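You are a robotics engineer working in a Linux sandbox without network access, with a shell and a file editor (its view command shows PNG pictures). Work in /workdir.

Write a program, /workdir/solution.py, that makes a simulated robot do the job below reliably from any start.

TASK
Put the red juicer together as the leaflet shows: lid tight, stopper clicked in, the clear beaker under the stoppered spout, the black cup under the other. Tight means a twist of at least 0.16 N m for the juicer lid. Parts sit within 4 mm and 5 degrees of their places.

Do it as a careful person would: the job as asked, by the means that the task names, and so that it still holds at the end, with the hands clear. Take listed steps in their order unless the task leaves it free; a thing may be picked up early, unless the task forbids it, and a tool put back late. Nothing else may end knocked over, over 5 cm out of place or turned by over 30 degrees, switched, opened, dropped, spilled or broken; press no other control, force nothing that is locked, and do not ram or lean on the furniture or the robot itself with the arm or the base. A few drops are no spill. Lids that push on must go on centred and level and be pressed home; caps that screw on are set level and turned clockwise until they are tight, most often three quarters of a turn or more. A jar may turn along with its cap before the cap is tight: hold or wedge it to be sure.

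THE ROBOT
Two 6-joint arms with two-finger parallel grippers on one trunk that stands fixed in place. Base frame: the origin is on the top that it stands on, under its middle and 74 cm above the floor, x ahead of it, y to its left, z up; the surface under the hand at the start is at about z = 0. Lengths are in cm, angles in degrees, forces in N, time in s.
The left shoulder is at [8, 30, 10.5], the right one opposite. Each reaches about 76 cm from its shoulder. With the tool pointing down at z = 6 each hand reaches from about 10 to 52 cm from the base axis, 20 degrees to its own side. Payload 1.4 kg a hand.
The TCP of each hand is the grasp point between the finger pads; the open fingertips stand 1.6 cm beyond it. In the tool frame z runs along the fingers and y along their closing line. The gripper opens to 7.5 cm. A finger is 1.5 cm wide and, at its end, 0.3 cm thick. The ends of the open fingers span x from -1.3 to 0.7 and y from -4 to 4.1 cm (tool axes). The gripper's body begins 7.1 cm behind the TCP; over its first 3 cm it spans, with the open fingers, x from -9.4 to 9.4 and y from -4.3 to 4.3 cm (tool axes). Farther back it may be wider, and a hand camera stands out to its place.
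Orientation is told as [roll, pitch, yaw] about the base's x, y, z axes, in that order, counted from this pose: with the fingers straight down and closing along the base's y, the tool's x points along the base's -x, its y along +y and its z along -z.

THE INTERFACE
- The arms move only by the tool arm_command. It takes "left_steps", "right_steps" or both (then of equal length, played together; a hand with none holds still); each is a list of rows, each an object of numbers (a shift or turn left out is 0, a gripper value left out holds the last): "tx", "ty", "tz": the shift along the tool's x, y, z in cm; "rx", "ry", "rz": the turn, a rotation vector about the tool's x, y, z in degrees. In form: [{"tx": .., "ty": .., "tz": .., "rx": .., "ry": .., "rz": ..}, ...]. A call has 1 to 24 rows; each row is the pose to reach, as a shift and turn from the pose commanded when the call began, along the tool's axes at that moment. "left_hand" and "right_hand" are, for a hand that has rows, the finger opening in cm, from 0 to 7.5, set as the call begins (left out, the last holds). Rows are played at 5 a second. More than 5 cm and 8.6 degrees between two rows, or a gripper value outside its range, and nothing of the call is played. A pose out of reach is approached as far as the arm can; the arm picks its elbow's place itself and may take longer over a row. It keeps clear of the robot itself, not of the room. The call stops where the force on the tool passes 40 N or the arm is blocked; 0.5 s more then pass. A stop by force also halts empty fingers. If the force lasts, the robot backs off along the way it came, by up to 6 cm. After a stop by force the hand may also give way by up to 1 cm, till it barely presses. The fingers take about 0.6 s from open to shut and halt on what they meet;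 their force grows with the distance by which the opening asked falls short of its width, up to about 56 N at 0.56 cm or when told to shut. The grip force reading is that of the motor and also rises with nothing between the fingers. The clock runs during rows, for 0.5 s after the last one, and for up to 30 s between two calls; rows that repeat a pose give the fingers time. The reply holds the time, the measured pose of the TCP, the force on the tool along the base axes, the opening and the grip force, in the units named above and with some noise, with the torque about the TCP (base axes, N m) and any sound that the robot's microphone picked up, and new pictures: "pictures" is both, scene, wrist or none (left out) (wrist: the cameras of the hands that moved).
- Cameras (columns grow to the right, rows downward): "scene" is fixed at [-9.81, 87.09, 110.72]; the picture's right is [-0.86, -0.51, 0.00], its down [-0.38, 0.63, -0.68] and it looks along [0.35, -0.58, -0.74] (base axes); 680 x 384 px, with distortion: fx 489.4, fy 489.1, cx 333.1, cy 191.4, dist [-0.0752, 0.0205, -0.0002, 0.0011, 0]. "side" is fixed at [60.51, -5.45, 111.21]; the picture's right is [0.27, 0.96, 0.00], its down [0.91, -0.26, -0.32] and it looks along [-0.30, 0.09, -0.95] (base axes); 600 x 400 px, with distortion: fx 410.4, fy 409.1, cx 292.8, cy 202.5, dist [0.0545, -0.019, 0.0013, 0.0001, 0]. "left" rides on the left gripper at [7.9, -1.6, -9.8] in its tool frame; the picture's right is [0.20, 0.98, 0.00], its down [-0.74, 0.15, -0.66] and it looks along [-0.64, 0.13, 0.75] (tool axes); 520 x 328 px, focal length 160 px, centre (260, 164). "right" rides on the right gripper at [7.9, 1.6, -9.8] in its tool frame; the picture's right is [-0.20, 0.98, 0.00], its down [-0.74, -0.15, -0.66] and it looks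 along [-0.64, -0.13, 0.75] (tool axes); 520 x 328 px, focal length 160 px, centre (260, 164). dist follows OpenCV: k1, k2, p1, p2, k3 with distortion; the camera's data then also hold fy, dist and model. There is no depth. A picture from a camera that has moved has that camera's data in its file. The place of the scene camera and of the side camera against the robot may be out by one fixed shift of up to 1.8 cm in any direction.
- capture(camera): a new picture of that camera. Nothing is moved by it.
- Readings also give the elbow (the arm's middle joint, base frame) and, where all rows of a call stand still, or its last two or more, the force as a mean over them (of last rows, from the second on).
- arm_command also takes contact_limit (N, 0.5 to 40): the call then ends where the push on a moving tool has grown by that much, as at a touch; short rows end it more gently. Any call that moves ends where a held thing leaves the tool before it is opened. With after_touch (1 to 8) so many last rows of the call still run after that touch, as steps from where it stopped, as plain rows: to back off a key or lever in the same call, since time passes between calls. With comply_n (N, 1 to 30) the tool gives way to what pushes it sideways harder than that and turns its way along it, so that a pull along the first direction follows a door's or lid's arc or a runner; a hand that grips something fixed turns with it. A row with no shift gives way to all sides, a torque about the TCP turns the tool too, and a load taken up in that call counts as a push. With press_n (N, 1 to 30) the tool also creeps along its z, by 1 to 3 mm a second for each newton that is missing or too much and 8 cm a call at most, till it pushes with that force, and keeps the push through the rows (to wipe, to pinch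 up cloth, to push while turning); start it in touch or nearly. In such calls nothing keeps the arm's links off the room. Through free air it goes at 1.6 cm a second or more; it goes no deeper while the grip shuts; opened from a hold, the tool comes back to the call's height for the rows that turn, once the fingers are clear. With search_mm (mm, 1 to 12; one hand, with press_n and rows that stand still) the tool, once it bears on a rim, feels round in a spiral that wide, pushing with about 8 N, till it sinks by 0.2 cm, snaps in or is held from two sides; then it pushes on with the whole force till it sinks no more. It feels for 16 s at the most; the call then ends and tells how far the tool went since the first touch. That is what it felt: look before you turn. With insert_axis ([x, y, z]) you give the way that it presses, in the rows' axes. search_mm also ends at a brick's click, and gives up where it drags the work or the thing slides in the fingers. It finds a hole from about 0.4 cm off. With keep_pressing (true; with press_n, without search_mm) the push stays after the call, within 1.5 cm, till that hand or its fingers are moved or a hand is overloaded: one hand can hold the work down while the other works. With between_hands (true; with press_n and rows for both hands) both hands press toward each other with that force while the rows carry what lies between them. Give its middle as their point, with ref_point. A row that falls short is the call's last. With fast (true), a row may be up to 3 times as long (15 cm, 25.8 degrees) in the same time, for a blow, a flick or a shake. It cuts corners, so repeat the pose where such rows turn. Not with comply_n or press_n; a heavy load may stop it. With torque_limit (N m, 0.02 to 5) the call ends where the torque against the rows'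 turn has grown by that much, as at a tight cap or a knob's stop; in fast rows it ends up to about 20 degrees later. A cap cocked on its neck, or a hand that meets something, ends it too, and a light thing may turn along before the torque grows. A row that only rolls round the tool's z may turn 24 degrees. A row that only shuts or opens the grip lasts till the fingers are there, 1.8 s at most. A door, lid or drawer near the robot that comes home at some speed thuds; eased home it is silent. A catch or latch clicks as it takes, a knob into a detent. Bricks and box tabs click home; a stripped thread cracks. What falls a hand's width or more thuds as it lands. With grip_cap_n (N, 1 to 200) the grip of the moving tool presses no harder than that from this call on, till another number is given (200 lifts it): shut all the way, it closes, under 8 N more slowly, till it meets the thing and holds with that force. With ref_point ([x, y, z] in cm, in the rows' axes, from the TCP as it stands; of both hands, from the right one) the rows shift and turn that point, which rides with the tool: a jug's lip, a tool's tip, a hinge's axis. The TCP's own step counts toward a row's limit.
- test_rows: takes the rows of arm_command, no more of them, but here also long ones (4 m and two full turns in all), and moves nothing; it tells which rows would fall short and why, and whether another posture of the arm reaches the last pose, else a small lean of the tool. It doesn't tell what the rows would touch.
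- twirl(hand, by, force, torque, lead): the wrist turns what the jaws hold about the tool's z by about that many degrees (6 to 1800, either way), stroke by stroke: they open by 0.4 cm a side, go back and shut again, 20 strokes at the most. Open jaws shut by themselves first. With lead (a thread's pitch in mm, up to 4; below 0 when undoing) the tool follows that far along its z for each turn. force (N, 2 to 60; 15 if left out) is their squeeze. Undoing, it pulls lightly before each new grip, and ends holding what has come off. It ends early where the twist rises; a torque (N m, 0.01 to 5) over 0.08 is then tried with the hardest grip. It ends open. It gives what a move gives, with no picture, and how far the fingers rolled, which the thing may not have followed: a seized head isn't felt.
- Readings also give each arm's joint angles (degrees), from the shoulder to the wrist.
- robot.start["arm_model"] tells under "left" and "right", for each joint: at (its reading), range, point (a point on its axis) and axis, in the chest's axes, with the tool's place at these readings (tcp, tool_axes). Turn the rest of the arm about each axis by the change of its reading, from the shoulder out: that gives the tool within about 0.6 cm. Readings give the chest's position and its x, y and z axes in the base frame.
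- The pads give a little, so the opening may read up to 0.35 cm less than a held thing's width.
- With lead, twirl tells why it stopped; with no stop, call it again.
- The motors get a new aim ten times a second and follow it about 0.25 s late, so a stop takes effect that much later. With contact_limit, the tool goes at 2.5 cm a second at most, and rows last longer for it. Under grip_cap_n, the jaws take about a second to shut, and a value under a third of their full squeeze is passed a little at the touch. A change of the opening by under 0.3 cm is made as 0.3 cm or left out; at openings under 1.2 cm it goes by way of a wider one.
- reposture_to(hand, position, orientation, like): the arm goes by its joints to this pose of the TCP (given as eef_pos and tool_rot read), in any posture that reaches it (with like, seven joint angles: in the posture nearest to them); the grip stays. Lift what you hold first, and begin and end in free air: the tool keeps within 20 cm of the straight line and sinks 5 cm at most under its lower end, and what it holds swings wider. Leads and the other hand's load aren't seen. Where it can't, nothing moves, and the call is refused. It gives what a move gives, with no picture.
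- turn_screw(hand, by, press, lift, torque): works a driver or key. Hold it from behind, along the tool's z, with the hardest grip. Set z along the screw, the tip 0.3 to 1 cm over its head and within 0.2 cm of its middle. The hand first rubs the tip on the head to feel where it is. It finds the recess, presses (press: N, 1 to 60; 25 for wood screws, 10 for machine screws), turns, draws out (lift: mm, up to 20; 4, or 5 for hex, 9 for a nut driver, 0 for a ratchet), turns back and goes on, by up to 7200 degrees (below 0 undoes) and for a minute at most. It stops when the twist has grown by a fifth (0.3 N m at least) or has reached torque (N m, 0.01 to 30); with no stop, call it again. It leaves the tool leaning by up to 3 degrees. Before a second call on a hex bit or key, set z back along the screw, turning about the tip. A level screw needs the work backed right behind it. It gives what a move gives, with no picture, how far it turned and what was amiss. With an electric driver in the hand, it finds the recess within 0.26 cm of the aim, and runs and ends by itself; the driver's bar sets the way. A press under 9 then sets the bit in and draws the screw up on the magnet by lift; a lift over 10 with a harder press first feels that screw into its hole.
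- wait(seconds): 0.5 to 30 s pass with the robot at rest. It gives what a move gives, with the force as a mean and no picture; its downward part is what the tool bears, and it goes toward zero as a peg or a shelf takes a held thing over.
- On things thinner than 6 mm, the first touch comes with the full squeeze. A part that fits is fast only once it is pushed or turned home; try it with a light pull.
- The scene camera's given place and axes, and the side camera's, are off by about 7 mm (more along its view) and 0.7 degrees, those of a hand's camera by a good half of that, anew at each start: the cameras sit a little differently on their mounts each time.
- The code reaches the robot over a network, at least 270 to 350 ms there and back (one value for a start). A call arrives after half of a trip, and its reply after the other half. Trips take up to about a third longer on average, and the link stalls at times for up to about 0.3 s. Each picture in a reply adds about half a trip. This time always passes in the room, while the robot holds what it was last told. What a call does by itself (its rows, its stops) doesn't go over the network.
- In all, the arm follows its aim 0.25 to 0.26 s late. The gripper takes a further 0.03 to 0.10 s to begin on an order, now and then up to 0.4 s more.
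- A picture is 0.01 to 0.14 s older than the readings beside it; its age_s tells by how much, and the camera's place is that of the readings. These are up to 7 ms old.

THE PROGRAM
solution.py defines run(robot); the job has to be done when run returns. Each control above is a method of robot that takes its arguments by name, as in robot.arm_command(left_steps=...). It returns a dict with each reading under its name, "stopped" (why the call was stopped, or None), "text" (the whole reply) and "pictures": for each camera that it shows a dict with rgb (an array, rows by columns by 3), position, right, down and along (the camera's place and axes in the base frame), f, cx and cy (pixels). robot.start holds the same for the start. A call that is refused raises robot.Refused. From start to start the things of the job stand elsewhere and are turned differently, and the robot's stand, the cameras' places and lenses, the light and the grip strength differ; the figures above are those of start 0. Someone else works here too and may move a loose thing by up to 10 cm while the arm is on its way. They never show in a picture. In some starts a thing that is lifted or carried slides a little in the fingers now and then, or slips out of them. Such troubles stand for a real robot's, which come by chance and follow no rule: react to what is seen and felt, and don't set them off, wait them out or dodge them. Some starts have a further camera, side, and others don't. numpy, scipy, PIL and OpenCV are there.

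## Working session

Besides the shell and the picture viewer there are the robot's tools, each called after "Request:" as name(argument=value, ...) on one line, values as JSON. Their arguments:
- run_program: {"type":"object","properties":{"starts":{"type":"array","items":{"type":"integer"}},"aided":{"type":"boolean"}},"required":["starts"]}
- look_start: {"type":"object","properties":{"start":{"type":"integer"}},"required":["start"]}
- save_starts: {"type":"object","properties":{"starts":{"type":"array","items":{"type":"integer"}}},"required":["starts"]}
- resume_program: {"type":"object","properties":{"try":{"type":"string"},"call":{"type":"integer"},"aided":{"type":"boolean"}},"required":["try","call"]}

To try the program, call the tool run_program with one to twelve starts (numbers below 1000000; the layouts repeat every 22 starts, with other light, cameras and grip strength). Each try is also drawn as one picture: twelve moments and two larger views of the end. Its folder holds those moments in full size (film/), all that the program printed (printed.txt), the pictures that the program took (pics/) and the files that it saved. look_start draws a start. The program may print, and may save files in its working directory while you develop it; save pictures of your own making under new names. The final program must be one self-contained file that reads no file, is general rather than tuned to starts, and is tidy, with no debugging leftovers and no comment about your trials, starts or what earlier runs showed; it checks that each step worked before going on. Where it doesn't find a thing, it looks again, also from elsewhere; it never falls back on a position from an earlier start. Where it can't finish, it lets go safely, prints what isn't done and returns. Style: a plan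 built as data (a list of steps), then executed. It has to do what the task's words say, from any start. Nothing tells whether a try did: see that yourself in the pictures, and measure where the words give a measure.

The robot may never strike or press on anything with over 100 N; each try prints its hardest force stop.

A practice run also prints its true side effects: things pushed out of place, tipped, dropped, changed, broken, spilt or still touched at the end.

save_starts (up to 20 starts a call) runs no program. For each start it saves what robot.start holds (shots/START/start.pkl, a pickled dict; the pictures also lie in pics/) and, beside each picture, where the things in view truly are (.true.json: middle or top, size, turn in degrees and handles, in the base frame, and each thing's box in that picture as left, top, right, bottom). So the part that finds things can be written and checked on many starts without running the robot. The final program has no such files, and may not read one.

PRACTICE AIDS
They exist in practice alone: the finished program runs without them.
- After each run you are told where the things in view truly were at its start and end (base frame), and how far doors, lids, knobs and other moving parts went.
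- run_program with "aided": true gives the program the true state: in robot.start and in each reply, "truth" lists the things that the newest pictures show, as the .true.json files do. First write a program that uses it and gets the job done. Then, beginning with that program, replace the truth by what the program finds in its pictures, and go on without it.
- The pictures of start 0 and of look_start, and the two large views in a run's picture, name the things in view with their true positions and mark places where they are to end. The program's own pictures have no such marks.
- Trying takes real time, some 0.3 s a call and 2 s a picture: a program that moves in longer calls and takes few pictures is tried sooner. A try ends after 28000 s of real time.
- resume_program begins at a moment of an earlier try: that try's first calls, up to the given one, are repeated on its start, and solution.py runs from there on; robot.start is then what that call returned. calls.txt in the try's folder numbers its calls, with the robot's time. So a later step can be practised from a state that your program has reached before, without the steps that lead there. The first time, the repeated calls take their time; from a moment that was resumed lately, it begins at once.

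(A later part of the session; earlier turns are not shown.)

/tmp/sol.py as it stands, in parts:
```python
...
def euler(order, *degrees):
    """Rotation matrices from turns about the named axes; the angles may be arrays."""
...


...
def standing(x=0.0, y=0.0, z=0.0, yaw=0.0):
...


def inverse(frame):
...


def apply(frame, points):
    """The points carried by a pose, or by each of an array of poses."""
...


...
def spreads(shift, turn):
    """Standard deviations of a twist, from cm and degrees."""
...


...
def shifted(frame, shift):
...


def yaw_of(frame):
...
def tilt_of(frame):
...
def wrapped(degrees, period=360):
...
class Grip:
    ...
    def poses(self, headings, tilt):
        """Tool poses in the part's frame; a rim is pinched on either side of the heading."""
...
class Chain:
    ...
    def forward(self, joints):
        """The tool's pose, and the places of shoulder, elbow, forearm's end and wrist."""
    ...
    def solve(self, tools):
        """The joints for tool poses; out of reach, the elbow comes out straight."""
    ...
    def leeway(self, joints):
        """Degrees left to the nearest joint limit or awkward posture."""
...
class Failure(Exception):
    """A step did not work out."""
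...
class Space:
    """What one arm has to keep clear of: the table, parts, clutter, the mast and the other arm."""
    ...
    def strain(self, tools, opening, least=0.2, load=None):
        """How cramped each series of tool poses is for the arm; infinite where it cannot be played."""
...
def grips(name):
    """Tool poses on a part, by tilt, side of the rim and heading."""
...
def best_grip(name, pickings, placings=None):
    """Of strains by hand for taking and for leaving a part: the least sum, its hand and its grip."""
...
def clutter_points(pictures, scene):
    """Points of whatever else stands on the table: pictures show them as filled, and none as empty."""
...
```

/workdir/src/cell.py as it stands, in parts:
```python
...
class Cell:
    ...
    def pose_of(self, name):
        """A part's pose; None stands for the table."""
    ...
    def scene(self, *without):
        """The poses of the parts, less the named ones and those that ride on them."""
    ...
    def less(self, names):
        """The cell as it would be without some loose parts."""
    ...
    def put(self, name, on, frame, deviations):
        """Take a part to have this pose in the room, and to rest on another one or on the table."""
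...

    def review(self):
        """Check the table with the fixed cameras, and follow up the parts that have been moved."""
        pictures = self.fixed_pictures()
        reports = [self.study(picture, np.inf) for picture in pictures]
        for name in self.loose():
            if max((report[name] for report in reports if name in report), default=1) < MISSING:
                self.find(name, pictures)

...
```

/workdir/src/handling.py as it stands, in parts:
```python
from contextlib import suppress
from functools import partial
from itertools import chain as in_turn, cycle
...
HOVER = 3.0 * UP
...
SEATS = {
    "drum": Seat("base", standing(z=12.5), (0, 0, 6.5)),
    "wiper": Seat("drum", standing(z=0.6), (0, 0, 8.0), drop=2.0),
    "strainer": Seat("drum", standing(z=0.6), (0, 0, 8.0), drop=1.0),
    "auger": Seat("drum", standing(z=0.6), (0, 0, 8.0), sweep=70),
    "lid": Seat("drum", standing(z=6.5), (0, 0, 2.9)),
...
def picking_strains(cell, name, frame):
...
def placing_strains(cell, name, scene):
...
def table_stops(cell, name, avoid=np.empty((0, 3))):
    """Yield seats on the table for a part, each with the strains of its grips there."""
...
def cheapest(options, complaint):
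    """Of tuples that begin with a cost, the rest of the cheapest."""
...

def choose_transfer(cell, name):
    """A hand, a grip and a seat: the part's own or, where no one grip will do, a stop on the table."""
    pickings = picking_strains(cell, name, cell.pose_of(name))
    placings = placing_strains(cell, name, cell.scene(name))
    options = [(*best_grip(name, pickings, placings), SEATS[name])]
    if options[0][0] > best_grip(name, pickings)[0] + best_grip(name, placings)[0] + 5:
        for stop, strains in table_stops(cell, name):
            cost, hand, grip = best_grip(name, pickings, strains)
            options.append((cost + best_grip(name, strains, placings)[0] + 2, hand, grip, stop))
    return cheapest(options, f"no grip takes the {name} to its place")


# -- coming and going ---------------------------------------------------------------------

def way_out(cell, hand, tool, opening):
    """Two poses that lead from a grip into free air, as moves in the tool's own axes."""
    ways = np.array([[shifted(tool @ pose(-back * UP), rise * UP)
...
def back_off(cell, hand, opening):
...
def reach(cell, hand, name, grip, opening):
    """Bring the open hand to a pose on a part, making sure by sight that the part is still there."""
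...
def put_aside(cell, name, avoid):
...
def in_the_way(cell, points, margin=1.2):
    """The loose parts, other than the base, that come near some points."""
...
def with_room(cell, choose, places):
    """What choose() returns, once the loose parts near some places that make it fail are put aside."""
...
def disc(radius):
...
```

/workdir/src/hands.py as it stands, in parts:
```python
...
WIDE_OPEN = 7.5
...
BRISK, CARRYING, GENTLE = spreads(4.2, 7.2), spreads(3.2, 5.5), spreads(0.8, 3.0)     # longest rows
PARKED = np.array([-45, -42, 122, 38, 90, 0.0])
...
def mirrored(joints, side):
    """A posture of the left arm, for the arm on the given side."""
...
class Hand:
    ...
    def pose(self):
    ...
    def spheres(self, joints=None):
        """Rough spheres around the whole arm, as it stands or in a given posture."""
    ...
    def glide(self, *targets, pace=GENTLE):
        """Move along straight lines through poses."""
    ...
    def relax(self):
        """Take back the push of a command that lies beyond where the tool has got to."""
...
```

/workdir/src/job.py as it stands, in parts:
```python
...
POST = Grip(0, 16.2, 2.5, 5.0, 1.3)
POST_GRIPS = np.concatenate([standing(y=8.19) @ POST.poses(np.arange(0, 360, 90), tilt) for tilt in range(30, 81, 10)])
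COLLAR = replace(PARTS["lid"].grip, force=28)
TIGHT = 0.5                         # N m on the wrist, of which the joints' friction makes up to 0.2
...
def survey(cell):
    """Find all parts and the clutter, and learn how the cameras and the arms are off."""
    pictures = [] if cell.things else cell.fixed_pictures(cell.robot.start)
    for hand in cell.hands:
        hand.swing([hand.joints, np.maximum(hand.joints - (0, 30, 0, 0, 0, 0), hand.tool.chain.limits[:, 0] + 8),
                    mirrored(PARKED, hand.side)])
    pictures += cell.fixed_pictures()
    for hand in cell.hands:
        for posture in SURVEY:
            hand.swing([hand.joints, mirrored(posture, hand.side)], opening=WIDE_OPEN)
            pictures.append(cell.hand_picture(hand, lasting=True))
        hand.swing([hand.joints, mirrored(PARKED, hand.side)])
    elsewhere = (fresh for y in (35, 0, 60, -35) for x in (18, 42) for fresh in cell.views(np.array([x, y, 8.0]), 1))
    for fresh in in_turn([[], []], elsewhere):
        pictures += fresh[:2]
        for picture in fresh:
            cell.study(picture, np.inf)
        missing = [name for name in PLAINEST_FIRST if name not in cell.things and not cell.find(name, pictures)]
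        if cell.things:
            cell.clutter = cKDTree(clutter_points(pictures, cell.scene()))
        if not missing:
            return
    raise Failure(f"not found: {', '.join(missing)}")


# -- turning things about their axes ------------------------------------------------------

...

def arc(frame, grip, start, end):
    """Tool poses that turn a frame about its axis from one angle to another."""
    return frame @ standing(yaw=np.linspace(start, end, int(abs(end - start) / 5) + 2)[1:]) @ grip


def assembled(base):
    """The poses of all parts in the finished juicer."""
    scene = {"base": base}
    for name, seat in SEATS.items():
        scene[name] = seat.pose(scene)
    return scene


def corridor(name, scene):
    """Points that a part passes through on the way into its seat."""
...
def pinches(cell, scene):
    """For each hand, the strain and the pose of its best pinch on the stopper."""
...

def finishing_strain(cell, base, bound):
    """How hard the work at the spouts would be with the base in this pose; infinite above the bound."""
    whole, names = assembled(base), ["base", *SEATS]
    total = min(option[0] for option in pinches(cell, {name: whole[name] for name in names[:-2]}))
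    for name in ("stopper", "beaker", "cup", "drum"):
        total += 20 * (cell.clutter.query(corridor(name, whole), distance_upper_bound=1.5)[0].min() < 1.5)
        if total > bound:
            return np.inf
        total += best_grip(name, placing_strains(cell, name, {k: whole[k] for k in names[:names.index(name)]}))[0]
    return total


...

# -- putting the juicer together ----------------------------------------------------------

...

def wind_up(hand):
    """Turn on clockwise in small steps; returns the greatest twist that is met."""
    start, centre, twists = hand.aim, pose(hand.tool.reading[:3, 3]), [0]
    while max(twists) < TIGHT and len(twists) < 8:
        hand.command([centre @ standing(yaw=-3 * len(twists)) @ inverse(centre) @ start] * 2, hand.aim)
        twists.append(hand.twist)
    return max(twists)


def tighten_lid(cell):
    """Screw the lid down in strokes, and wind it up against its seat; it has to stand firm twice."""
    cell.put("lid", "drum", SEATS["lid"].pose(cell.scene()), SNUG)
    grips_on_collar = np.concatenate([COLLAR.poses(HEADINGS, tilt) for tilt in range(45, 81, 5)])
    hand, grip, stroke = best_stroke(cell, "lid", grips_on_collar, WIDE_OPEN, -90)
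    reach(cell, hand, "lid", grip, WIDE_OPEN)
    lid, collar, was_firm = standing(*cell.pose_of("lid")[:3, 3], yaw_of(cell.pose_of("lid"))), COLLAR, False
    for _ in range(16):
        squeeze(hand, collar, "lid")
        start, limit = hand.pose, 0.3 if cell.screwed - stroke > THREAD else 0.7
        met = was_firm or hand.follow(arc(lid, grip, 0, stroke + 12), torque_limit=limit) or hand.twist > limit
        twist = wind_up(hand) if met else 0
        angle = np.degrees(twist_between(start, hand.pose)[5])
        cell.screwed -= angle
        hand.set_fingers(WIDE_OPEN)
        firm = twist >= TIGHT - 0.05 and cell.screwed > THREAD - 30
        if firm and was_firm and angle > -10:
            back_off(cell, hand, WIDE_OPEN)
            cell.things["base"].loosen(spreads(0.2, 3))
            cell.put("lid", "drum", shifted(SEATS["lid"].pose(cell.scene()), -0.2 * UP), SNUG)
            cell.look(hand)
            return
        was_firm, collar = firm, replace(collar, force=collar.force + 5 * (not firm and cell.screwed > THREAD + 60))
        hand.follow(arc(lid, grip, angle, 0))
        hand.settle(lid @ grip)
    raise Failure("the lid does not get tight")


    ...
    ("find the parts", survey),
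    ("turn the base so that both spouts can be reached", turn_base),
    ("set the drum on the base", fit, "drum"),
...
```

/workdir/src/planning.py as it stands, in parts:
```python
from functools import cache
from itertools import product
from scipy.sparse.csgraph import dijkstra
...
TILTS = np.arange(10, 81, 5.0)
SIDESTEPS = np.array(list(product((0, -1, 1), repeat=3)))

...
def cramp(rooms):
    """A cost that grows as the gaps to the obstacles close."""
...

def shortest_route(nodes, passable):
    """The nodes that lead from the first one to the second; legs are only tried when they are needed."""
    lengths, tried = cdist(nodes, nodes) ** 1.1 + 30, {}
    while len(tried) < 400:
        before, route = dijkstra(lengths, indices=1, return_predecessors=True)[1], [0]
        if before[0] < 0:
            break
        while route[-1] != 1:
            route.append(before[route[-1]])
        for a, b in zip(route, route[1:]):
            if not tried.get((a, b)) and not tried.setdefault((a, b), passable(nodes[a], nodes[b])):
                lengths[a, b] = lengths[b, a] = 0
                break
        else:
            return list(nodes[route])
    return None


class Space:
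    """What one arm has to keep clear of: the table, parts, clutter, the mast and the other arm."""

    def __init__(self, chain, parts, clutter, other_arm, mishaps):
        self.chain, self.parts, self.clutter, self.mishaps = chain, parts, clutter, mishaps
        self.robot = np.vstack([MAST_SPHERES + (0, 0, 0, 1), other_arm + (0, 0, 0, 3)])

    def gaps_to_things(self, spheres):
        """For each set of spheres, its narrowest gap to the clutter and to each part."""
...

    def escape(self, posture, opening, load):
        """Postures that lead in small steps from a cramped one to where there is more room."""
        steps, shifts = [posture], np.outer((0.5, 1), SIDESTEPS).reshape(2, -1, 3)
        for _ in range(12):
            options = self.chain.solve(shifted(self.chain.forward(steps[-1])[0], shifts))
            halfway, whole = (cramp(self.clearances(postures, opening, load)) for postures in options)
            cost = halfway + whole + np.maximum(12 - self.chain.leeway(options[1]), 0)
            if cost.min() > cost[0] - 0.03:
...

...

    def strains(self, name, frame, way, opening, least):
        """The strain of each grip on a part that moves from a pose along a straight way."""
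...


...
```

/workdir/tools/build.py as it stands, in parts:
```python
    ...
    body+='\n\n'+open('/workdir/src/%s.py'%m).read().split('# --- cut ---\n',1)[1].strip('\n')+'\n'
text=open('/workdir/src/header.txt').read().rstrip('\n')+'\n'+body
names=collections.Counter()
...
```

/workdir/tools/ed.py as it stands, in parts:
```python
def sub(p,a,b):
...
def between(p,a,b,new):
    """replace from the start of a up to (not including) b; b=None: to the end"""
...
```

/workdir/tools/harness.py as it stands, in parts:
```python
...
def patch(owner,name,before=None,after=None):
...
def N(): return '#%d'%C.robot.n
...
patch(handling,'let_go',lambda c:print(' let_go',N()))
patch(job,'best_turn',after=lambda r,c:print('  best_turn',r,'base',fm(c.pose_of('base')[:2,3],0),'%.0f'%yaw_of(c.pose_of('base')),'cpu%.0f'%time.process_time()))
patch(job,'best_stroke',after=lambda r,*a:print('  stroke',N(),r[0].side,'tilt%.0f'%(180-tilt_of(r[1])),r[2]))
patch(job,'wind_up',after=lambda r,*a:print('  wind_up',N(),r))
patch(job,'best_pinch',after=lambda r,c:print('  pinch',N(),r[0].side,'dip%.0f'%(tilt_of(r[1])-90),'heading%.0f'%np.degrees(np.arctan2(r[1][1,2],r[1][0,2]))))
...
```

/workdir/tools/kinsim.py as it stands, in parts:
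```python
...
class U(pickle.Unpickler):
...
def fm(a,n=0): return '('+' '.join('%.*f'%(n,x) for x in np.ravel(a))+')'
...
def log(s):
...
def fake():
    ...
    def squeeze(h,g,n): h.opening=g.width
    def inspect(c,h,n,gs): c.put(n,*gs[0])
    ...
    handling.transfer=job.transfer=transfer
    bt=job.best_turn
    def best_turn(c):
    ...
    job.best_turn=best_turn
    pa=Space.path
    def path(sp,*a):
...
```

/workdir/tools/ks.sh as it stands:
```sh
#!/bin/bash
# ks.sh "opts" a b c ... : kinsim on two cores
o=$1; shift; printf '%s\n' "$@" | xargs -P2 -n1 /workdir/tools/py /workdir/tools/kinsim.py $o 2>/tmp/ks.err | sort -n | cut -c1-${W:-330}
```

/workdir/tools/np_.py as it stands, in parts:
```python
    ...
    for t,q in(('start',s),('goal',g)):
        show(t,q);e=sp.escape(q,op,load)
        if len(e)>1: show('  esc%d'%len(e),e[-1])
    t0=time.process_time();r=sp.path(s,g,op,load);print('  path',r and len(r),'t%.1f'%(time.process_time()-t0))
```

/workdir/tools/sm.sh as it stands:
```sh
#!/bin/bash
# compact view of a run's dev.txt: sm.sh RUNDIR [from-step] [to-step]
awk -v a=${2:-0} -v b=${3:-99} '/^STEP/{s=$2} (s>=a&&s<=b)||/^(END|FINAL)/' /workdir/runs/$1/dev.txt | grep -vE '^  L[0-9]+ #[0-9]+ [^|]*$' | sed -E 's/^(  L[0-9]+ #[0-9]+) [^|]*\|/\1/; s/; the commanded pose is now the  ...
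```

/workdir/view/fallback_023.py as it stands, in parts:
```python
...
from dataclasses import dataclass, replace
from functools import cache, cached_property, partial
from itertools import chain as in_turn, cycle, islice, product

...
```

View /workdir/view/map.png

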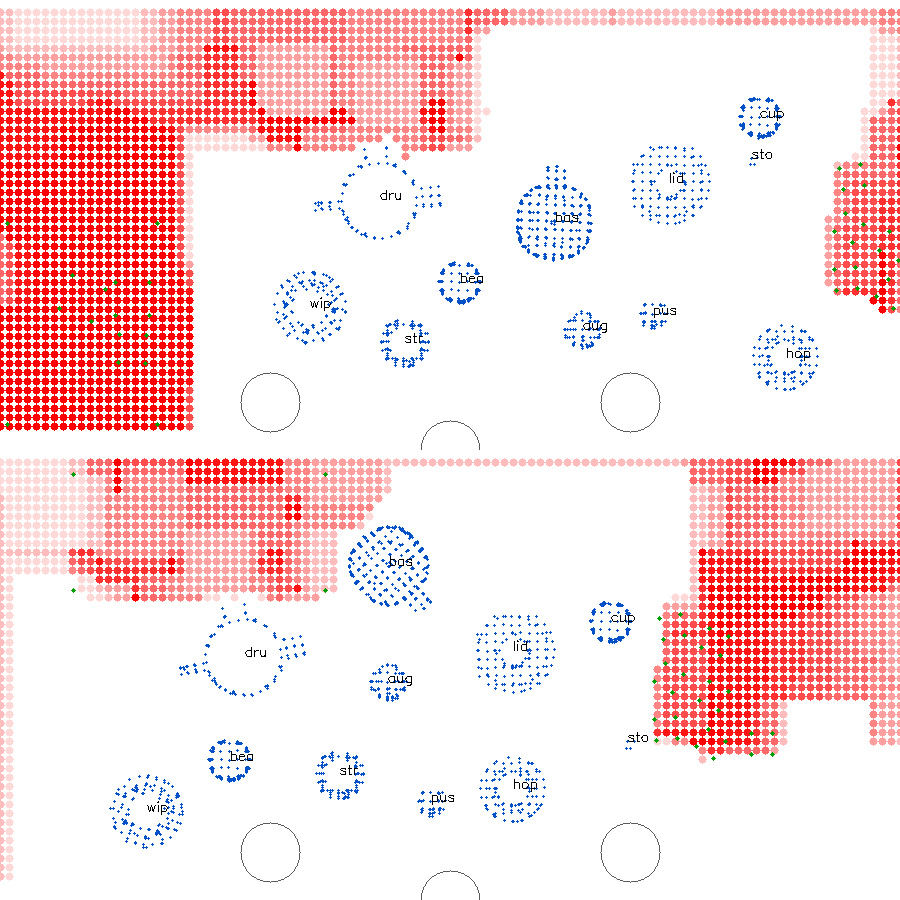

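```bash
cd /workdir; cat > /tmp/e.py <<'EOF'
from ed import *
P='src/planning.py'
between(P,'def shortest_route(','class Space:','''class Route:
    """The search for a way between two postures that keeps a margin, or as much room as there is near its ends."""

    def __init__(self, chain, clearances, ends, margin):
        self.chain, self.clearances, self.ends, self.margin = chain, clearances, np.array(ends), margin
        self.tools, self.rooms = chain.forward(self.ends)[0], clearances(self.ends)
        self.leeway = min(3, chain.leeway(self.ends).min() - 1)

    def free(self, postures):
        away = cdist(self.chain.forward(postures)[0][:, :3, 3], self.tools[:, :3, 3])
        needed = np.minimum(self.margin, (self.rooms - 0.25 + 0.15 * away[..., None]).min(1))
        return (self.clearances(postures) > needed).all(1) & (self.chain.leeway(postures) > self.leeway)

    def passable(self, a, b):
        postures = np.linspace(a, b, int(np.abs(a - b).max() / 2) + 9)[1:-1]
        return all(self.free(postures[first::7]).all() for first in (3, 0, 6, 1, 5, 2, 4))

    def over_the_top(self):
        """The shortest way through a few postures above the ends, or None; legs are only tried when needed."""
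        drawn = [shifted(self.tools @ pose(-back * UP), rise * UP) for back, rise in DETOURS]
        folded = [self.ends + (0, -lift, bend, 0, 0, 0) for lift, bend in ((12, 0), (25, 0), (25, 15), (40, 15))]
        raised = [self.ends * (1, 0, 0, 0, 1, 1) + (0, *angles, 0, 0) for angles in ((-40, 105, 60), (-25, 75, 65))]
        nodes = np.vstack([*self.chain.solve(np.array(drawn)), *folded, *raised])
        nodes = np.vstack([self.ends, nodes[self.free(nodes)]])
        lengths, passable = cdist(nodes, nodes) ** 1.1 + 30, cache(lambda a, b: self.passable(nodes[a], nodes[b]))
        while (before := dijkstra(lengths, indices=1, return_predecessors=True)[1])[0] >= 0:
            way = [0]
            while way[-1] != 1:
                way.append(before[way[-1]])
            blocked = next((leg for leg in pairwise(way) if not passable(*leg)), None)
            if blocked is None:
                return list(nodes[way])
            lengths[blocked] = lengths[blocked[::-1]] = 0
        return None

    def extend(self, tree, target):
        """Add to a tree of ways the one that gets as near to a posture as it can; returns whether it got there."""
        way = tree[np.linalg.norm([way[-1] - target for way in tree], axis=1).argmin()]
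        postures, count = np.linspace(way[-1], target, int(np.abs(way[-1] - target).max() / 1.5) + 3)[1:], 0
        while count < len(postures) and (free := self.free(postures[count:count + 6])).all():
            count += 6
        count += free.argmin()
        if count >= len(postures):
            tree.append([*way, target])
        elif count > 1:
            tree.append([*way, postures[count - 2]])
        return count >= len(postures)

    def by_exploring(self, rounds=250):
        """Grow a tree of ways from each end until the two meet; returns the straightened way, or None."""
        trees, random = [[[end]] for end in self.ends], np.random.default_rng(0)
        for own, other in [trees, trees[::-1]] * rounds:
            self.extend(own, own[random.integers(len(own))][-1] + random.normal(size=6) * random.uniform(3, 30))
            if self.extend(other, own[-1][-1]):
                way, rest = [self.ends[0]], trees[0][-1][1:] + trees[1][-1][-2::-1]
                while rest:
                    skip = next((k for k in range(len(rest) - 1, 0, -1) if self.passable(way[-1], rest[k])), 0)
                    way, rest = way + [rest[skip]], rest[skip + 1:]
                return way
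        return None


''')
between(P,'    def escape(self','    def strains(self','''    def escape(self, posture, clearances):
        """Postures that lead in small steps from a cramped one to where there is more room."""
        steps, shifts = [posture], np.outer((0.5, 1), SIDESTEPS).reshape(2, -1, 3)
        for _ in range(12):
            options = self.chain.solve(shifted(self.chain.forward(steps[-1])[0], shifts))
            halfway, whole = (cramp(clearances(postures)) for postures in options)
            cost = halfway + whole + np.maximum(12 - self.chain.leeway(options[1]), 0)
            if cost.min() > cost[0] - 0.03:
                break
            steps.append(options[1, cost.argmin()])
        return steps

    def path(self, start, goal, opening, load=None):
        """Postures that lead from start to goal along straight lines of the joints, or None."""
        clearances = partial(self.clearances, opening=opening, load=load)
        for margin in (2.9, 1.7):
            if way := Route(self.chain, clearances, (start, goal), margin).over_the_top():
                return way
        first, last = self.escape(start, clearances), self.escape(goal, clearances)
        for margin in (1.7, 0.9, 0.4):
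            route = Route(self.chain, clearances, (first[-1], last[-1]), margin)
            if way := route.over_the_top() or route.by_exploring():
                return [*first[:-1], *way, *last[-2::-1]]
        return None

''')
sub(P,'from functools import cache\nfrom itertools import product','from functools import cache, partial\nfrom itertools import pairwise, product')
sub(P,"SIDESTEPS = ","DETOURS = ((0, 5), (0, 12), (0, 20), (6, 1), (6, 8))        # so far back along the fingers, and so far up\nSIDESTEPS = ")
sub('src/header.txt','islice, product','islice, pairwise, product')
sub('tools/np_.py','sp.escape(q,op,load)','sp.escape(q,partial(sp.clearances,opening=op,load=load))')
sub('tools/np_.py',"r and len(r)","r and [fm(q) for q in r if 1][:12]")
EOF
cat tools/ed.py; tools/py /tmp/e.py; tools/py tools/np_.py 2 3 4 14 18 2>&1 | grep -E "path|Error|line" | cut -c1-420
```

```text
def sub(p,a,b):
    p='/workdir/'+p;s=open(p).read();assert s.count(a)==1,(p,s.count(a),a[:80]);open(p,'w').write(s.replace(a,b))
def between(p,a,b,new):
    """replace from the start of a up to (not including) b; b=None: to the end"""
    p='/workdir/'+p;s=open(p).read();assert s.count(a)==1,(p,s.count(a),a[:80]);i=s.index(a);j=s.index(b,i+1) if b else len(s);open(p,'w').write(s[:i]+new+s[j:])
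  path None t24.4
  path ['(-37 -30 131 56 136 61)', '(-37 -29 129 59 136 61)', '(-37 -25 75 65 136 61)', '(53 -25 75 65 137 64)', '(53 15 91 55 137 64)', '(51 14 95 50 136 61)', '(48 13 98 45 135 58)', '(46 13 99 42 134 55)', '(45 11 103 39 134 54)'] t1.6
  path ['(6 -27 140 13 86 -3)', '(3 -25 136 14 84 -4)', '(-60 -25 75 65 67 -18)', '(-60 43 57 29 67 -18)', '(-58 42 62 25 68 -17)', '(-56 41 65 22 69 -16)', '(-55 40 67 21 70 -15)', '(-53 39 68 20 72 -14)', '(-53 43 64 20 72 -13)'] t1.6
  path ['(65 25 82 29 94 4)', '(66 21 84 30 95 5)', '(66 18 86 31 95 5)', '(14 11 84 3 109 2)', '(-30 -33 133 40 68 -24)', '(-26 -32 135 36 71 -20)', '(-22 -31 137 32 74 -17)', '(-18 -30 139 28 76 -14)'] t3.2
  path ['(23 18 87 50 129 54)', '(23 18 85 53 129 54)', '(23 6 85 53 129 54)', '(-60 -25 75 65 60 -36)', '(-60 -1 69 51 60 -36)', '(-60 39 54 51 60 -36)', '(-58 38 60 47 61 -34)', '(-57 36 64 43 62 -33)', '(-55 35 68 39 63 -31)'] t1.9
```

```bash
cd /workdir; cat > /tmp/e.py <<'EOF'
from ed import *
J='src/job.py'
between(J,'# -- turning things about their axes','def assembled(','''# -- moving things that stay where they stand ---------------------------------------------

def course(start, turn, shift=np.zeros(3)):
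    """Poses that lead a standing thing through a turn about its axis and a shift."""
    shares = np.linspace(0, 1, int(max(abs(turn) / 10, np.linalg.norm(shift) / 2)) + 2)
    return shifted(start @ standing(yaw=shares * turn), np.outer(shares, shift))


def best_stroke(cell, name, grips, opening, frames):
    """A hand and a grip that lead a part along a course, and through how many of its poses."""
    tools, rest, options = shifted((frames @ grips[:, None])[:, :, None], np.outer((0, 1), HOVER)), cell.scene(name), []
    for hand in cell.hands:
        worst = cell.space(hand, {**rest, name: frames[0]}, parked=True).strain(tools[:, 0], opening, 0.15)
        space = cell.space(hand, rest, parked=True)
        for step in range(1, len(frames)):
            if (live := np.isfinite(worst)).any():
                worst[live] = np.maximum(worst[live], space.strain(tools[live, step], opening, 0.5))
                options.append((worst.min() - step, hand, grips[worst.argmin()], step + 1))
    return cheapest(options, f"no grip moves the {name}")


''')
between(J,'def finishing_strain(','# -- putting the juicer together','''def finishing_strain(cell, base, bound=np.inf):
    """How hard the work at the spouts would be with the base in this pose; infinite above the bound."""
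    whole, names = assembled(base), ["base", *SEATS]
    total = 20 * sum(cell.clutter.query(corridor(name, whole), distance_upper_bound=1.5)[0].min() < 1.5
                     for name in ("beaker", "cup", "drum"))
    if total < bound:
        total += min(option[0] for option in pinches(cell, {name: whole[name] for name in names[:-2]}))
    for name in ("stopper", "beaker", "cup", "drum"):
        if total >= bound:
            return np.inf
        total += best_grip(name, placing_strains(cell, name, {k: whole[k] for k in names[:names.index(name)]}))[0]
    return total + 2 * max(total - 16, 0)


def swept_by_base(frames):
    return apply(frames, PARTS["base"].skin).reshape(-1, 3)


def post_stroke(cell, frames):
    return best_stroke(cell, "base", POST_GRIPS, POST.opening, frames)


def can_move_base(cell, frames):
    """Whether the hands could lead the base along a course, once the loose parts are out of the way."""
    before, during = (cell.clutter.query(swept_by_base(part))[0].min() for part in (frames[:1], frames))
    with suppress(Failure):
        while during > min(before - 0.3, 1) and len(frames) > 1:
            frames = frames[post_stroke(cell.less(SEATS), frames)[2] - 1:]
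    return len(frames) == 1


def best_course(cell):
    """The course to where the base should stand for the arms to work at both spouts; None to leave it."""
    base = cell.pose_of("base")
    least, best = finishing_strain(cell, base), None
    for price, turn, shift in sorted(BASE_MOVES, key=lambda move: move[0]):
        if price + EASY > least:
            break
        frames = course(base, turn, shift)
        price += 4 * len(in_the_way(cell, swept_by_base(frames)))
        cost = price + finishing_strain(cell, frames[-1], least - price)
        if cost < least and can_move_base(cell, frames):
            least, best = cost, frames
    if np.isinf(least):
        raise Failure("the spouts are out of reach however the base is moved")
    return best


def move_base(cell):
    for _ in range(8):
        if (frames := best_course(cell)) is None:
            return
        for name in in_the_way(cell, swept_by_base(frames)):
            put_aside(cell, name, np.vstack([swept_by_base(frames), apply(frames[-1], disc(16))]))
        hand, grip, count = with_room(cell, partial(post_stroke, frames=frames), frames[:1, :3, 3])
        reach(cell, hand, "base", grip, POST.opening)
        squeeze(hand, POST, "base's post")
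        try:
            hand.glide(*cell.pose_of("base") @ inverse(frames[0]) @ frames[1:count] @ grip, pace=1.5 * GENTLE)
            hand.relax()
        finally:
            cell.put("base", None, hand.pose @ inverse(grip), spreads(0.7, 5))
        back_off(cell, hand, POST.opening)
        inspect(cell, hand, "base", [(None, cell.pose_of("base"), spreads(0.7, 5))])
    raise Failure("the base does not get to where it is needed")


''')
sub(J,'COLLAR = ','''# Prices, turns and shifts of the base.  A move has to save more strain than its price.
BASE_MOVES = [(6 + abs(turn) / 15 + length / 2, turn, euler("z", heading) @ (length, 0, 0))
              for turn in range(-180, 181, 15)
              for length, heading in [(0, 0), *product((5, 10), (135, 180, 225))] if turn or length]
EASY = 11                           # the least strain that the work at the spouts takes
COLLAR = ''')
sub(J,'''def wind_up(hand):''','''def arc(frame, grip, start, end):
    """Tool poses that turn a frame about its axis from one angle to another."""
    return frame @ standing(yaw=np.linspace(start, end, int(abs(end - start) / 5) + 2)[1:]) @ grip


def wind_up(hand):''')
sub(J,'''    hand, grip, stroke = best_stroke(cell, "lid", grips_on_collar, WIDE_OPEN, -90)
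''','''    frames = course(cell.pose_of("lid"), -90)
    hand, grip, count = best_stroke(cell, "lid", grips_on_collar, WIDE_OPEN, frames)
    stroke = yaw_of(inverse(frames[0]) @ frames[count - 1])
''')
sub(J,'("turn the base so that both spouts can be reached", turn_base)','("stand the base so that both spouts can be reached", move_base)')
sub(J,'''            cell.clutter = cKDTree(clutter_points(pictures, cell.scene()))
''','''            cell.map_clutter(pictures)
''')
sub('src/cell.py','''    def review(self):''','''    def map_clutter(self, pictures):
        """Carve out what else stands on the table.  Where the arms park, there is known to be room."""
        points = clutter_points(pictures, self.scene())
        arms = np.vstack([hand.spheres(mirrored(PARKED, hand.side)) for hand in self.hands])
        self.clutter = cKDTree(points[(cdist(points, arms[:, :3]) - arms[:, 3]).min(1) > 4.5])

    def review(self):''')
H='src/handling.py'
between(H,'def choose_transfer(','# -- coming and going','''def choose_transfer(cell, name):
    """A hand, a grip and a seat: the part's own or, where no one grip will do, a stop on the table."""
    pickings = picking_strains(cell, name, cell.pose_of(name))
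    placings = placing_strains(cell, name, cell.scene(name))
    options = [(*best_grip(name, pickings, placings), SEATS[name])]
    if options[0][0] > best_grip(name, pickings)[0] + best_grip(name, placings)[0] + 5:
        stops = [(stop, strains, best_grip(name, strains, placings)[0] + 2) for stop, strains in table_stops(cell, name)]
        detours = {hand: reduce(np.minimum, (strains[hand] + onward for _, strains, onward in stops), np.inf + picking)
                   for hand, picking in pickings.items()}
        for stop, strains, onward in stops:
            cost, hand, grip = best_grip(name, pickings, strains)
            options.append((cost + min(onward, best_grip(name, strains, detours)[0] + 4), hand, grip, stop))
    return cheapest(options, f"no grip takes the {name} to its place")


''')
sub(H,'from functools import partial','from functools import partial, reduce')
sub('src/header.txt','cached_property, partial','cached_property, partial, reduce')
K='tools/kinsim.py'
between(K,'    bt=job.best_turn','    pa=Space.path','''    bt=job.best_course
    def best_course(c):
        t0=time.process_time();r=bt(c);log('stay' if r is None else 'move%d%s(t%.0f)'%(sum(wrapped(yaw_of(b)-yaw_of(a)) for a,b in zip(r,r[1:])),fm((r[-1]-r[0])[:2,3]),time.process_time()-t0));return r
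    job.best_course=best_course
''')
sub(K,"    return c\ndef fm","""    P=c.clutter.data;A=np.vstack([h.spheres(mirrored(PARKED,h.side)) for h in c.hands]);c.clutter=cKDTree(P[(cdist(P,A[:,:3])-A[:,3]).min(1)>4.5])
    return c\ndef fm""")
between('tools/harness.py',"patch(job,'best_turn'","patch(job,'best_stroke'","""patch(job,'best_course',after=lambda r,c:print('  best_course','stay' if r is None else '%d%s'%(sum(wrapped(yaw_of(b)-yaw_of(a)) for a,b in zip(r,r[1:])),fm((r[-1]-r[0])[:2,3],0)),'base',fm(c.pose_of('base')[:2,3]),'%.0f'%yaw_of(c.pose_of('base')),'cpu%.0f'%time.process_time()))
""")
between('tools/harness.py',"patch(job,'best_stroke'","patch(job,'wind_up'","""patch(handling,'reach',lambda c,h,n,g,o:n in('base','lid') and print('  reach',N(),n,h.side,'tilt%.0f'%(180-tilt_of(g))))
""")
EOF
tools/py /tmp/e.py; time tools/ks.sh '' 0 16 2 15 3 4 5 10 14 17 20 19 18; tail -3 /tmp/ks.err
```

```text
0 ok t35 move15(0 0)(t6) move15(0 0)(t5) stay dru:l60 wip:l55 str:r55 ~6 aug:r60 lid:r55 hop:r60 pus:r70 sto:l50 bea:l50 cup:r35
2 ok t61 move-75(0 0)(t38) stay dru:l55 wip:l55 str:l55 aug:l65 lid:l55 hop:l60 pus:l70 sto:l45 bea:l50 cup:r45
3 ok t70 move-105(0 0)(t27) move-30(0 0)(t11) stay dru:l20>(40 52) dru:l50 wip:l45 str:l45 aug:l55 lid:l45 hop:l55 pus:l60 sto:r50 bea:l50 ~2 cup:l45 ~3
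4 ok t50 move-75(0 0)(t23) stay dru:l15>(36 50) dru:l60 wip:l55 str:l55 aug:l65 lid:r60 hop:l60 pus:l70 sto:r50 bea:r50 ~2 cup:r55
5 ok t30 move15(0 0)(t7) stay dru:r55 wip:r50 str:r50 aug:l60>(36 2) aug:r60 lid:r55 hop:r55 pus:r65 sto:l50 bea:l50 cup:r45
10 ok t67 move30(-5 0)(t26) stay dru:l15>(38 42) dru:l45 wip:l45 str:l50 aug:l55 lid:l55 hop:l55 pus:l65 sto:r50 bea:r50 ~2 cup:r35>(30 -2) cup:l40 ~3
14 ok t49 move-90(0 0)(t25) stay dru:l55 wip:l40 str:l45 aug:l55 lid:l45 hop:l55 pus:l60 sto:r50 bea:l50 ~2 cup:l45 ~4
15 ok t23 stay dru:r50 wip:r50 str:r45 aug:r50 lid:r45 hop:r55 pus:r60 sto:r45>(28 -30) sto:l50 bea:l50 cup:r45
16 ok t51 move-30(-7 -7)(t23) stay dru:l15>(36 48) dru:l55 wip:l55 str:l55 aug:l60 lid:l55 hop:l60 pus:l70 sto:r50 bea:l55 cup:r60
17 ok t43 move0(-4 -4)(t17) stay dru:l20>(36 46) dru:l55 wip:l50 str:r55 aug:r60 lid:r55 hop:l60 pus:l70 sto:r50 bea:r50 cup:r55
18 ok t36 stay dru:l15>(24 -6) dru:r50 wip:r55 str:r55 aug:r60 lid:r55 hop:r55 pus:l70 sto:r50 bea:r50 ~3 cup:r45
19 ok t20 stay dru:r45 wip:r40 str:r45 aug:r55 lid:r50 hop:r55 pus:r65 sto:l50 bea:l50 cup:r40
20 ok t46 move90(0 0)(t28) stay dru:l40 wip:l40 str:l40 aug:l55 lid:l45 hop:l50 pus:l55 sto:l50 bea:l50 cup:l40
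real	5m16.671s
user	9m32.941s
sys	0m20.620s
```

```bash
cd /workdir; for s in 4 2 5 7 8 10 13; do echo "== $s"; W=120 tools/sm.sh 022_start$s 11 12 | grep -vE "escape|^STEP|^END|^FINAL|NOTE|^   =|squeeze" | head -19; done
```

```text
== 4
 transfer #378 beaker right tilt50 from (20 21 0) to base
  L88 #393 bea true(25.0 24.5 3.0) t3 err(0.0 0.4 0.3) t0
  L89 #396 bea true(-14.4 1.5 1.9) t4 err(0.6 -1.1 -0.9) t1
  lower #400 h0.62 floor-1.2 off (0.24 0.15) F (1 -0 -0)
  feel #402 5.0 [('the right tool went since the first touch', [0.4, 0.27, -0.12])]
  lower #403 h-1.27 floor-1.2 off (0.90 -0.11) F (0 1 4)
Could not stand the beaker under the stoppered spout: the beaker was not felt to bear on anything.
 let_go #403
  locate #405 beaker
  find #409 beaker False 
  find #413 beaker False 
  find #418 beaker False 
Could not let go: the beaker is not to be found standing on the table.
 let_go #418
  find #420 beaker False 
 transfer #420 beaker right tilt55 from (53 -9 0) to base
  locate #423 beaker
  find #427 beaker False 
  find #431 beaker False 
== 2
 transfer #327 beaker left tilt50 from (14 7 0) to base
  L70 #340 bea true(-37.6 4.6 2.2) t2 err(0.3 0.1 0.3) t1
  L71 #342 bea true(-14.5 -0.1 0.5) t3 err(0.2 -0.4 0.3) t3
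  lower #346 h0.09 floor-1.2 off (0.38 -0.16) F (0 -0 2)
  L72 #349 bea true(-10.9 0.3 0.1) t1 err(0.2 -0.5 0.1) t0
   aim_again #351 h0.42
  placed #355 bea true(-11.1 0.4 0.0) t0 err(0.3 -0.6 -0.0) t0
  find #357 beaker False 
 transfer #357 cup right tilt30 from (48 -26 0) to (40 -8)
  L78 #367 cup true(-10.0 -33.5 2.4) t1 err(-0.2 0.1 0.2) t1
  lower #373 h0.14 floor-1.2 off (0.15 0.17) F (1 2 3)
 transfer #379 cup left tilt55 from (40 -8 0) to base
  L84 #392 cup true(-14.2 -13.6 2.2) t3 err(-0.1 -0.1 0.2) t3
  nopath #392
Could not stand the cup under the other spout: the left hand has no free way.
 let_go #392
  lower #404 h0.00 floor-1.2 off (0.30 -0.29) F (-0 -0 1)
 transfer #410 cup left tilt55 from (36 20 -0) to base
  L90 #419 cup true(-13.5 14.1 3.0) t1 err(0.0 -0.0 0.1) t1
== 5
 transfer #395 beaker right tilt50 from (31 -14 0) to base
  L85 #407 bea true(-5.0 -14.9 2.4) t1 err(0.2 -0.0 0.2) t1
  L86 #409 bea true(-14.4 0.4 0.3) t2 err(0.0 -0.0 0.2) t1
  lower #413 h0.15 floor-1.2 off (0.18 0.20) F (0 1 1)
  L87 #416 bea true(-10.8 0.1 0.1) t2 err(-0.1 0.2 0.2) t1
   aim_again #419 h0.42
  placed #423 bea true(-10.7 -0.1 0.0) t0 err(-0.0 0.2 -0.0) t0
 transfer #425 cup right tilt45 from (44 -54 -0) to base
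  L93 #435 cup true(35.9 -9.8 2.2) t1 err(0.0 0.3 0.3) t1
  L94 #438 cup true(14.1 -0.2 1.0) t1 err(0.0 0.1 0.2) t1
  lower #445 h0.12 floor-1.2 off (0.29 0.09) F (2 0 2)
  L95 #448 cup true(10.6 -0.0 0.0) t0 err(0.1 0.2 0.1) t0
   aim_again #449 h0.48
  placed #453 cup true(10.8 0.0 0.0) t0 err(0.1 0.0 -0.0) t0
== 7
 transfer #381 beaker left tilt50 from (24 28 0) to base
  L75 #392 bea true(2.2 -16.2 2.6) t2 err(0.4 -0.3 0.2) t2
  L76 #394 bea true(-14.1 0.5 0.6) t1 err(0.4 -0.5 0.1) t0
  lower #398 h0.03 floor-1.2 off (0.15 0.02) F (-3 -2 1)
  L77 #401 bea true(-11.0 0.5 0.0) t2 err(0.0 -0.0 0.2) t1
   aim_again #403 h0.38
  placed #407 bea true(-10.5 0.3 0.0) t0 err(-0.1 0.1 0.0) t0
 transfer #409 beaker left tilt55 from (43 39 0) to base
  L83 #421 bea true(-10.8 0.6 0.8) t2 err(-0.0 0.0 0.2) t2
  lower #425 h0.06 floor-1.2 off (0.17 0.06) F (-3 -2 3)
  L84 #428 bea true(-10.6 -0.1 0.0) t1 err(0.0 0.1 0.2) t0
   aim_again #430 h0.49
  placed #434 bea true(-10.9 -0.2 0.0) t0 err(0.0 0.3 0.0) t0
  find #436 beaker False 
 transfer #436 cup right tilt50 from (10 15 0) to base
  L90 #449 cup true(17.0 -28.6 2.3) t2 err(0.3 -0.2 0.3) t1
  L91 #451 cup true(13.9 -0.6 0.8) t2 err(0.0 0.1 0.2) t1
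  lower #455 h0.17 floor-1.2 off (0.22 0.42) F (0 1 2)
  L92 #458 cup true(10.6 0.2 0.1) t1 err(0.0 0.0 0.3) t1
== 8
 transfer #392 beaker left tilt50 from (25 7 -0) to base
  L87 #404 bea true(-10.2 -18.6 2.8) t0 err(-0.1 0.1 0.1) t1
  L88 #406 bea true(-14.0 -0.1 1.1) t1 err(-0.1 0.0 0.1) t1
  lower #414 h0.09 floor-1.2 off (0.18 -0.17) F (-1 1 0)
  L89 #417 bea true(-10.6 0.0 0.0) t1 err(-0.2 0.2 0.1) t0
   aim_again #419 h0.37
  placed #423 bea true(-10.7 -0.2 0.0) t0 err(-0.1 0.3 0.0) t0
 transfer #425 cup right tilt40 from (27 -17 0) to base
  L95 #437 cup true(13.2 -13.5 2.4) t2 err(-0.1 -0.1 0.3) t1
  L96 #439 cup true(14.0 0.1 0.8) t3 err(-0.1 -0.1 0.2) t1
  lower #442 h0.15 floor-1.2 off (0.74 0.29) F (1 -0 2)
  L97 #445 cup true(10.7 0.2 0.0) t1 err(-0.0 0.0 0.1) t0
   aim_again #448 h0.49
  placed #452 cup true(11.0 0.2 0.0) t0 err(-0.0 -0.0 0.0) t0
== 10
 transfer #383 beaker right tilt50 from (13 14 0) to base
  L87 #392 bea true(-27.8 20.0 2.8) t2 err(-0.5 0.0 0.3) t0
  L88 #394 bea true(-14.7 1.0 1.2) t4 err(0.7 -0.5 0.1) t0
  lower #398 h0.02 floor-1.2 off (0.22 0.23) F (-1 1 3)
  L89 #401 bea true(-11.3 0.3 0.1) t4 err(0.4 -0.6 0.2) t1
   aim_again #402 h0.41
  placed #406 bea true(-10.9 0.1 0.0) t0 err(0.1 -0.2 -0.0) t0
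 transfer #408 cup right tilt50 from (54 -20 -0) to (28 -4)
  L95 #417 cup true(-11.1 -30.9 0.7) t6 err(-1.0 -0.6 2.5) t0
  lower #425 h-0.05 floor-1.2 off (0.44 0.47) F (0 0 3)
 transfer #431 cup left tilt40 from (28 -4 0) to base
  L101 #444 cup true(-24.6 -3.4 2.1) t2 err(0.0 -0.2 0.3) t2
  L102 #447 cup true(13.0 -0.7 0.3) t1 err(-0.0 0.3 0.2) t1
  lower #455 h-0.07 floor-1.2 off (0.48 -0.19) F (2 0 6)
  L103 #458 cup true(10.7 -0.4 0.1) t1 err(0.0 0.1 0.0) t1
   aim_again #462 h0.11
  placed #466 cup true(10.8 0.0 0.0) t0 err(0.0 0.1 0.0) t0
== 13
 transfer #305 beaker left tilt50 from (28 48 0) to base
  L68 #314 bea true(-21.5 -15.4 2.3) t2 err(0.5 -0.2 0.2) t3
  L69 #316 bea true(-14.4 0.1 1.3) t1 err(0.2 0.1 0.1) t1
  lower #322 h0.10 floor-1.2 off (0.12 0.03) F (-0 0 0)
  L70 #325 bea true(-11.1 0.1 0.0) t3 err(0.2 0.2 0.3) t2
   aim_again #327 h0.39
  placed #331 bea true(-10.9 -0.1 0.0) t0 err(0.0 0.2 0.0) t0
 transfer #333 cup left tilt40 from (38 -5 0) to base
  locate #339 cup
  find #343 cup True (44.9 -9.0)
Could not stand the cup under the other spout: the cup has been moved.
 let_go #343
 transfer #345 cup left tilt45 from (45 -9 -0) to base
  L84 #354 cup true(36.4 -3.1 2.8) t0 err(0.2 0.6 0.1) t0
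  L85 #356 cup true(14.3 -0.2 0.8) t1 err(0.0 0.3 0.1) t0
  lower #362 h0.04 floor-1.2 off (0.08 -0.03) F (1 -2 4)
  L86 #365 cup true(10.6 -0.1 0.1) t1 err(0.1 0.3 0.2) t0
   aim_again #368 h0.42
  placed #372 cup true(10.7 -0.0 0.0) t0 err(0.2 0.1 -0.0) t0
```

```bash
cd /workdir; python tools/mont.py a.png 2 0.9 runs/022_start2/ov_072.jpg runs/022_start4/ov_089.jpg runs/022_start10/ov_088.jpg runs/022_start8/ov_089.jpg; ls runs/022_start2/pics | tail -5; cat tools/mont.py | head -20
```

```text
536_left.png
537_scene.json
537_scene.png
538_side.json
538_side.png
import sys,cv2,numpy as np
# mont.py out cols scale [r] files...
out,cols,sc=sys.argv[1],int(sys.argv[2]),float(sys.argv[3]);fs=sys.argv[4:];rot=fs[0]=='r'
if rot: fs=fs[1:]
ims=[]
for f in fs:
    im=cv2.imread(f)
    if rot: im=im[::-1,::-1]
    im=cv2.resize(im,None,fx=sc,fy=sc,interpolation=cv2.INTER_CUBIC if sc>1 else cv2.INTER_AREA)
    cv2.putText(im,f.split('/')[-1][:-4],(5,18),0,0.55,(0,255,255),1); ims.append(im)
H=max(i.shape[0] for i in ims);W=max(i.shape[1] for i in ims)
ims=[cv2.copyMakeBorder(i,0,H-i.shape[0],0,W-i.shape[1],0) for i in ims]
while len(ims)%cols: ims.append(np.zeros_like(ims[0]))
cv2.imwrite('/workdir/view/'+out,np.vstack([np.hstack(ims[i:i+cols]) for i in range(0,len(ims),cols)]))
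```

View /workdir/view/a.png

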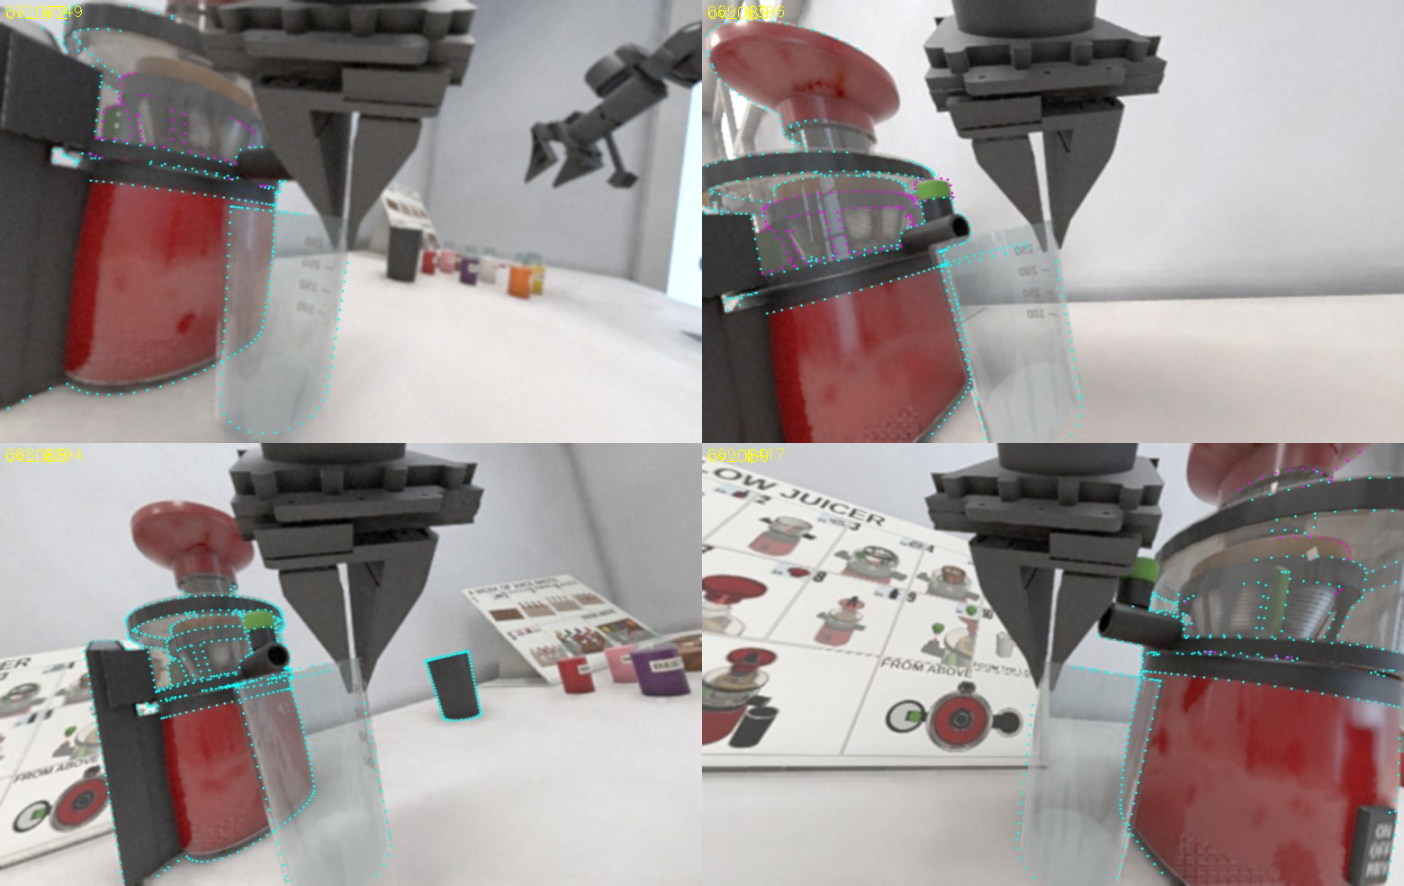

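```bash
cd /workdir; ls runs/022_start2/pics | grep -E "^3(4|5)" | tr '\n' ' '; python - <<'EOF'
import cv2,numpy as np,glob
def g(run,n):
    f=[f for k in (n,n+1,n-1) for f in glob.glob(f'/workdir/runs/{run}/pics/{k:03d}_*.png') if 'left' in f or 'right' in f][0];print(f)
    return cv2.imread(f)[::-1,::-1]
a=g('022_start2',349)[135:328,135:285];b=g('022_start10',394)[135:328,160:310]
c=g('022_start2',355)[100:293,130:280]
o=np.hstack([cv2.resize(cv2.convertScaleAbs(x,alpha=255/np.percentile(x,99)),None,fx=3.2,fy=3.2,interpolation=cv2.INTER_CUBIC) for x in (a,b,c)]);cv2.imwrite('/workdir/view/a.png',o)
EOF
```

```text
353_left.json 353_left.png 356_right.json 356_right.png 358_right.json 358_right.png Traceback (most recent call last):
  File "<stdin>", line 5, in <module>
  File "<stdin>", line 3, in g
IndexError: list index out of range
```

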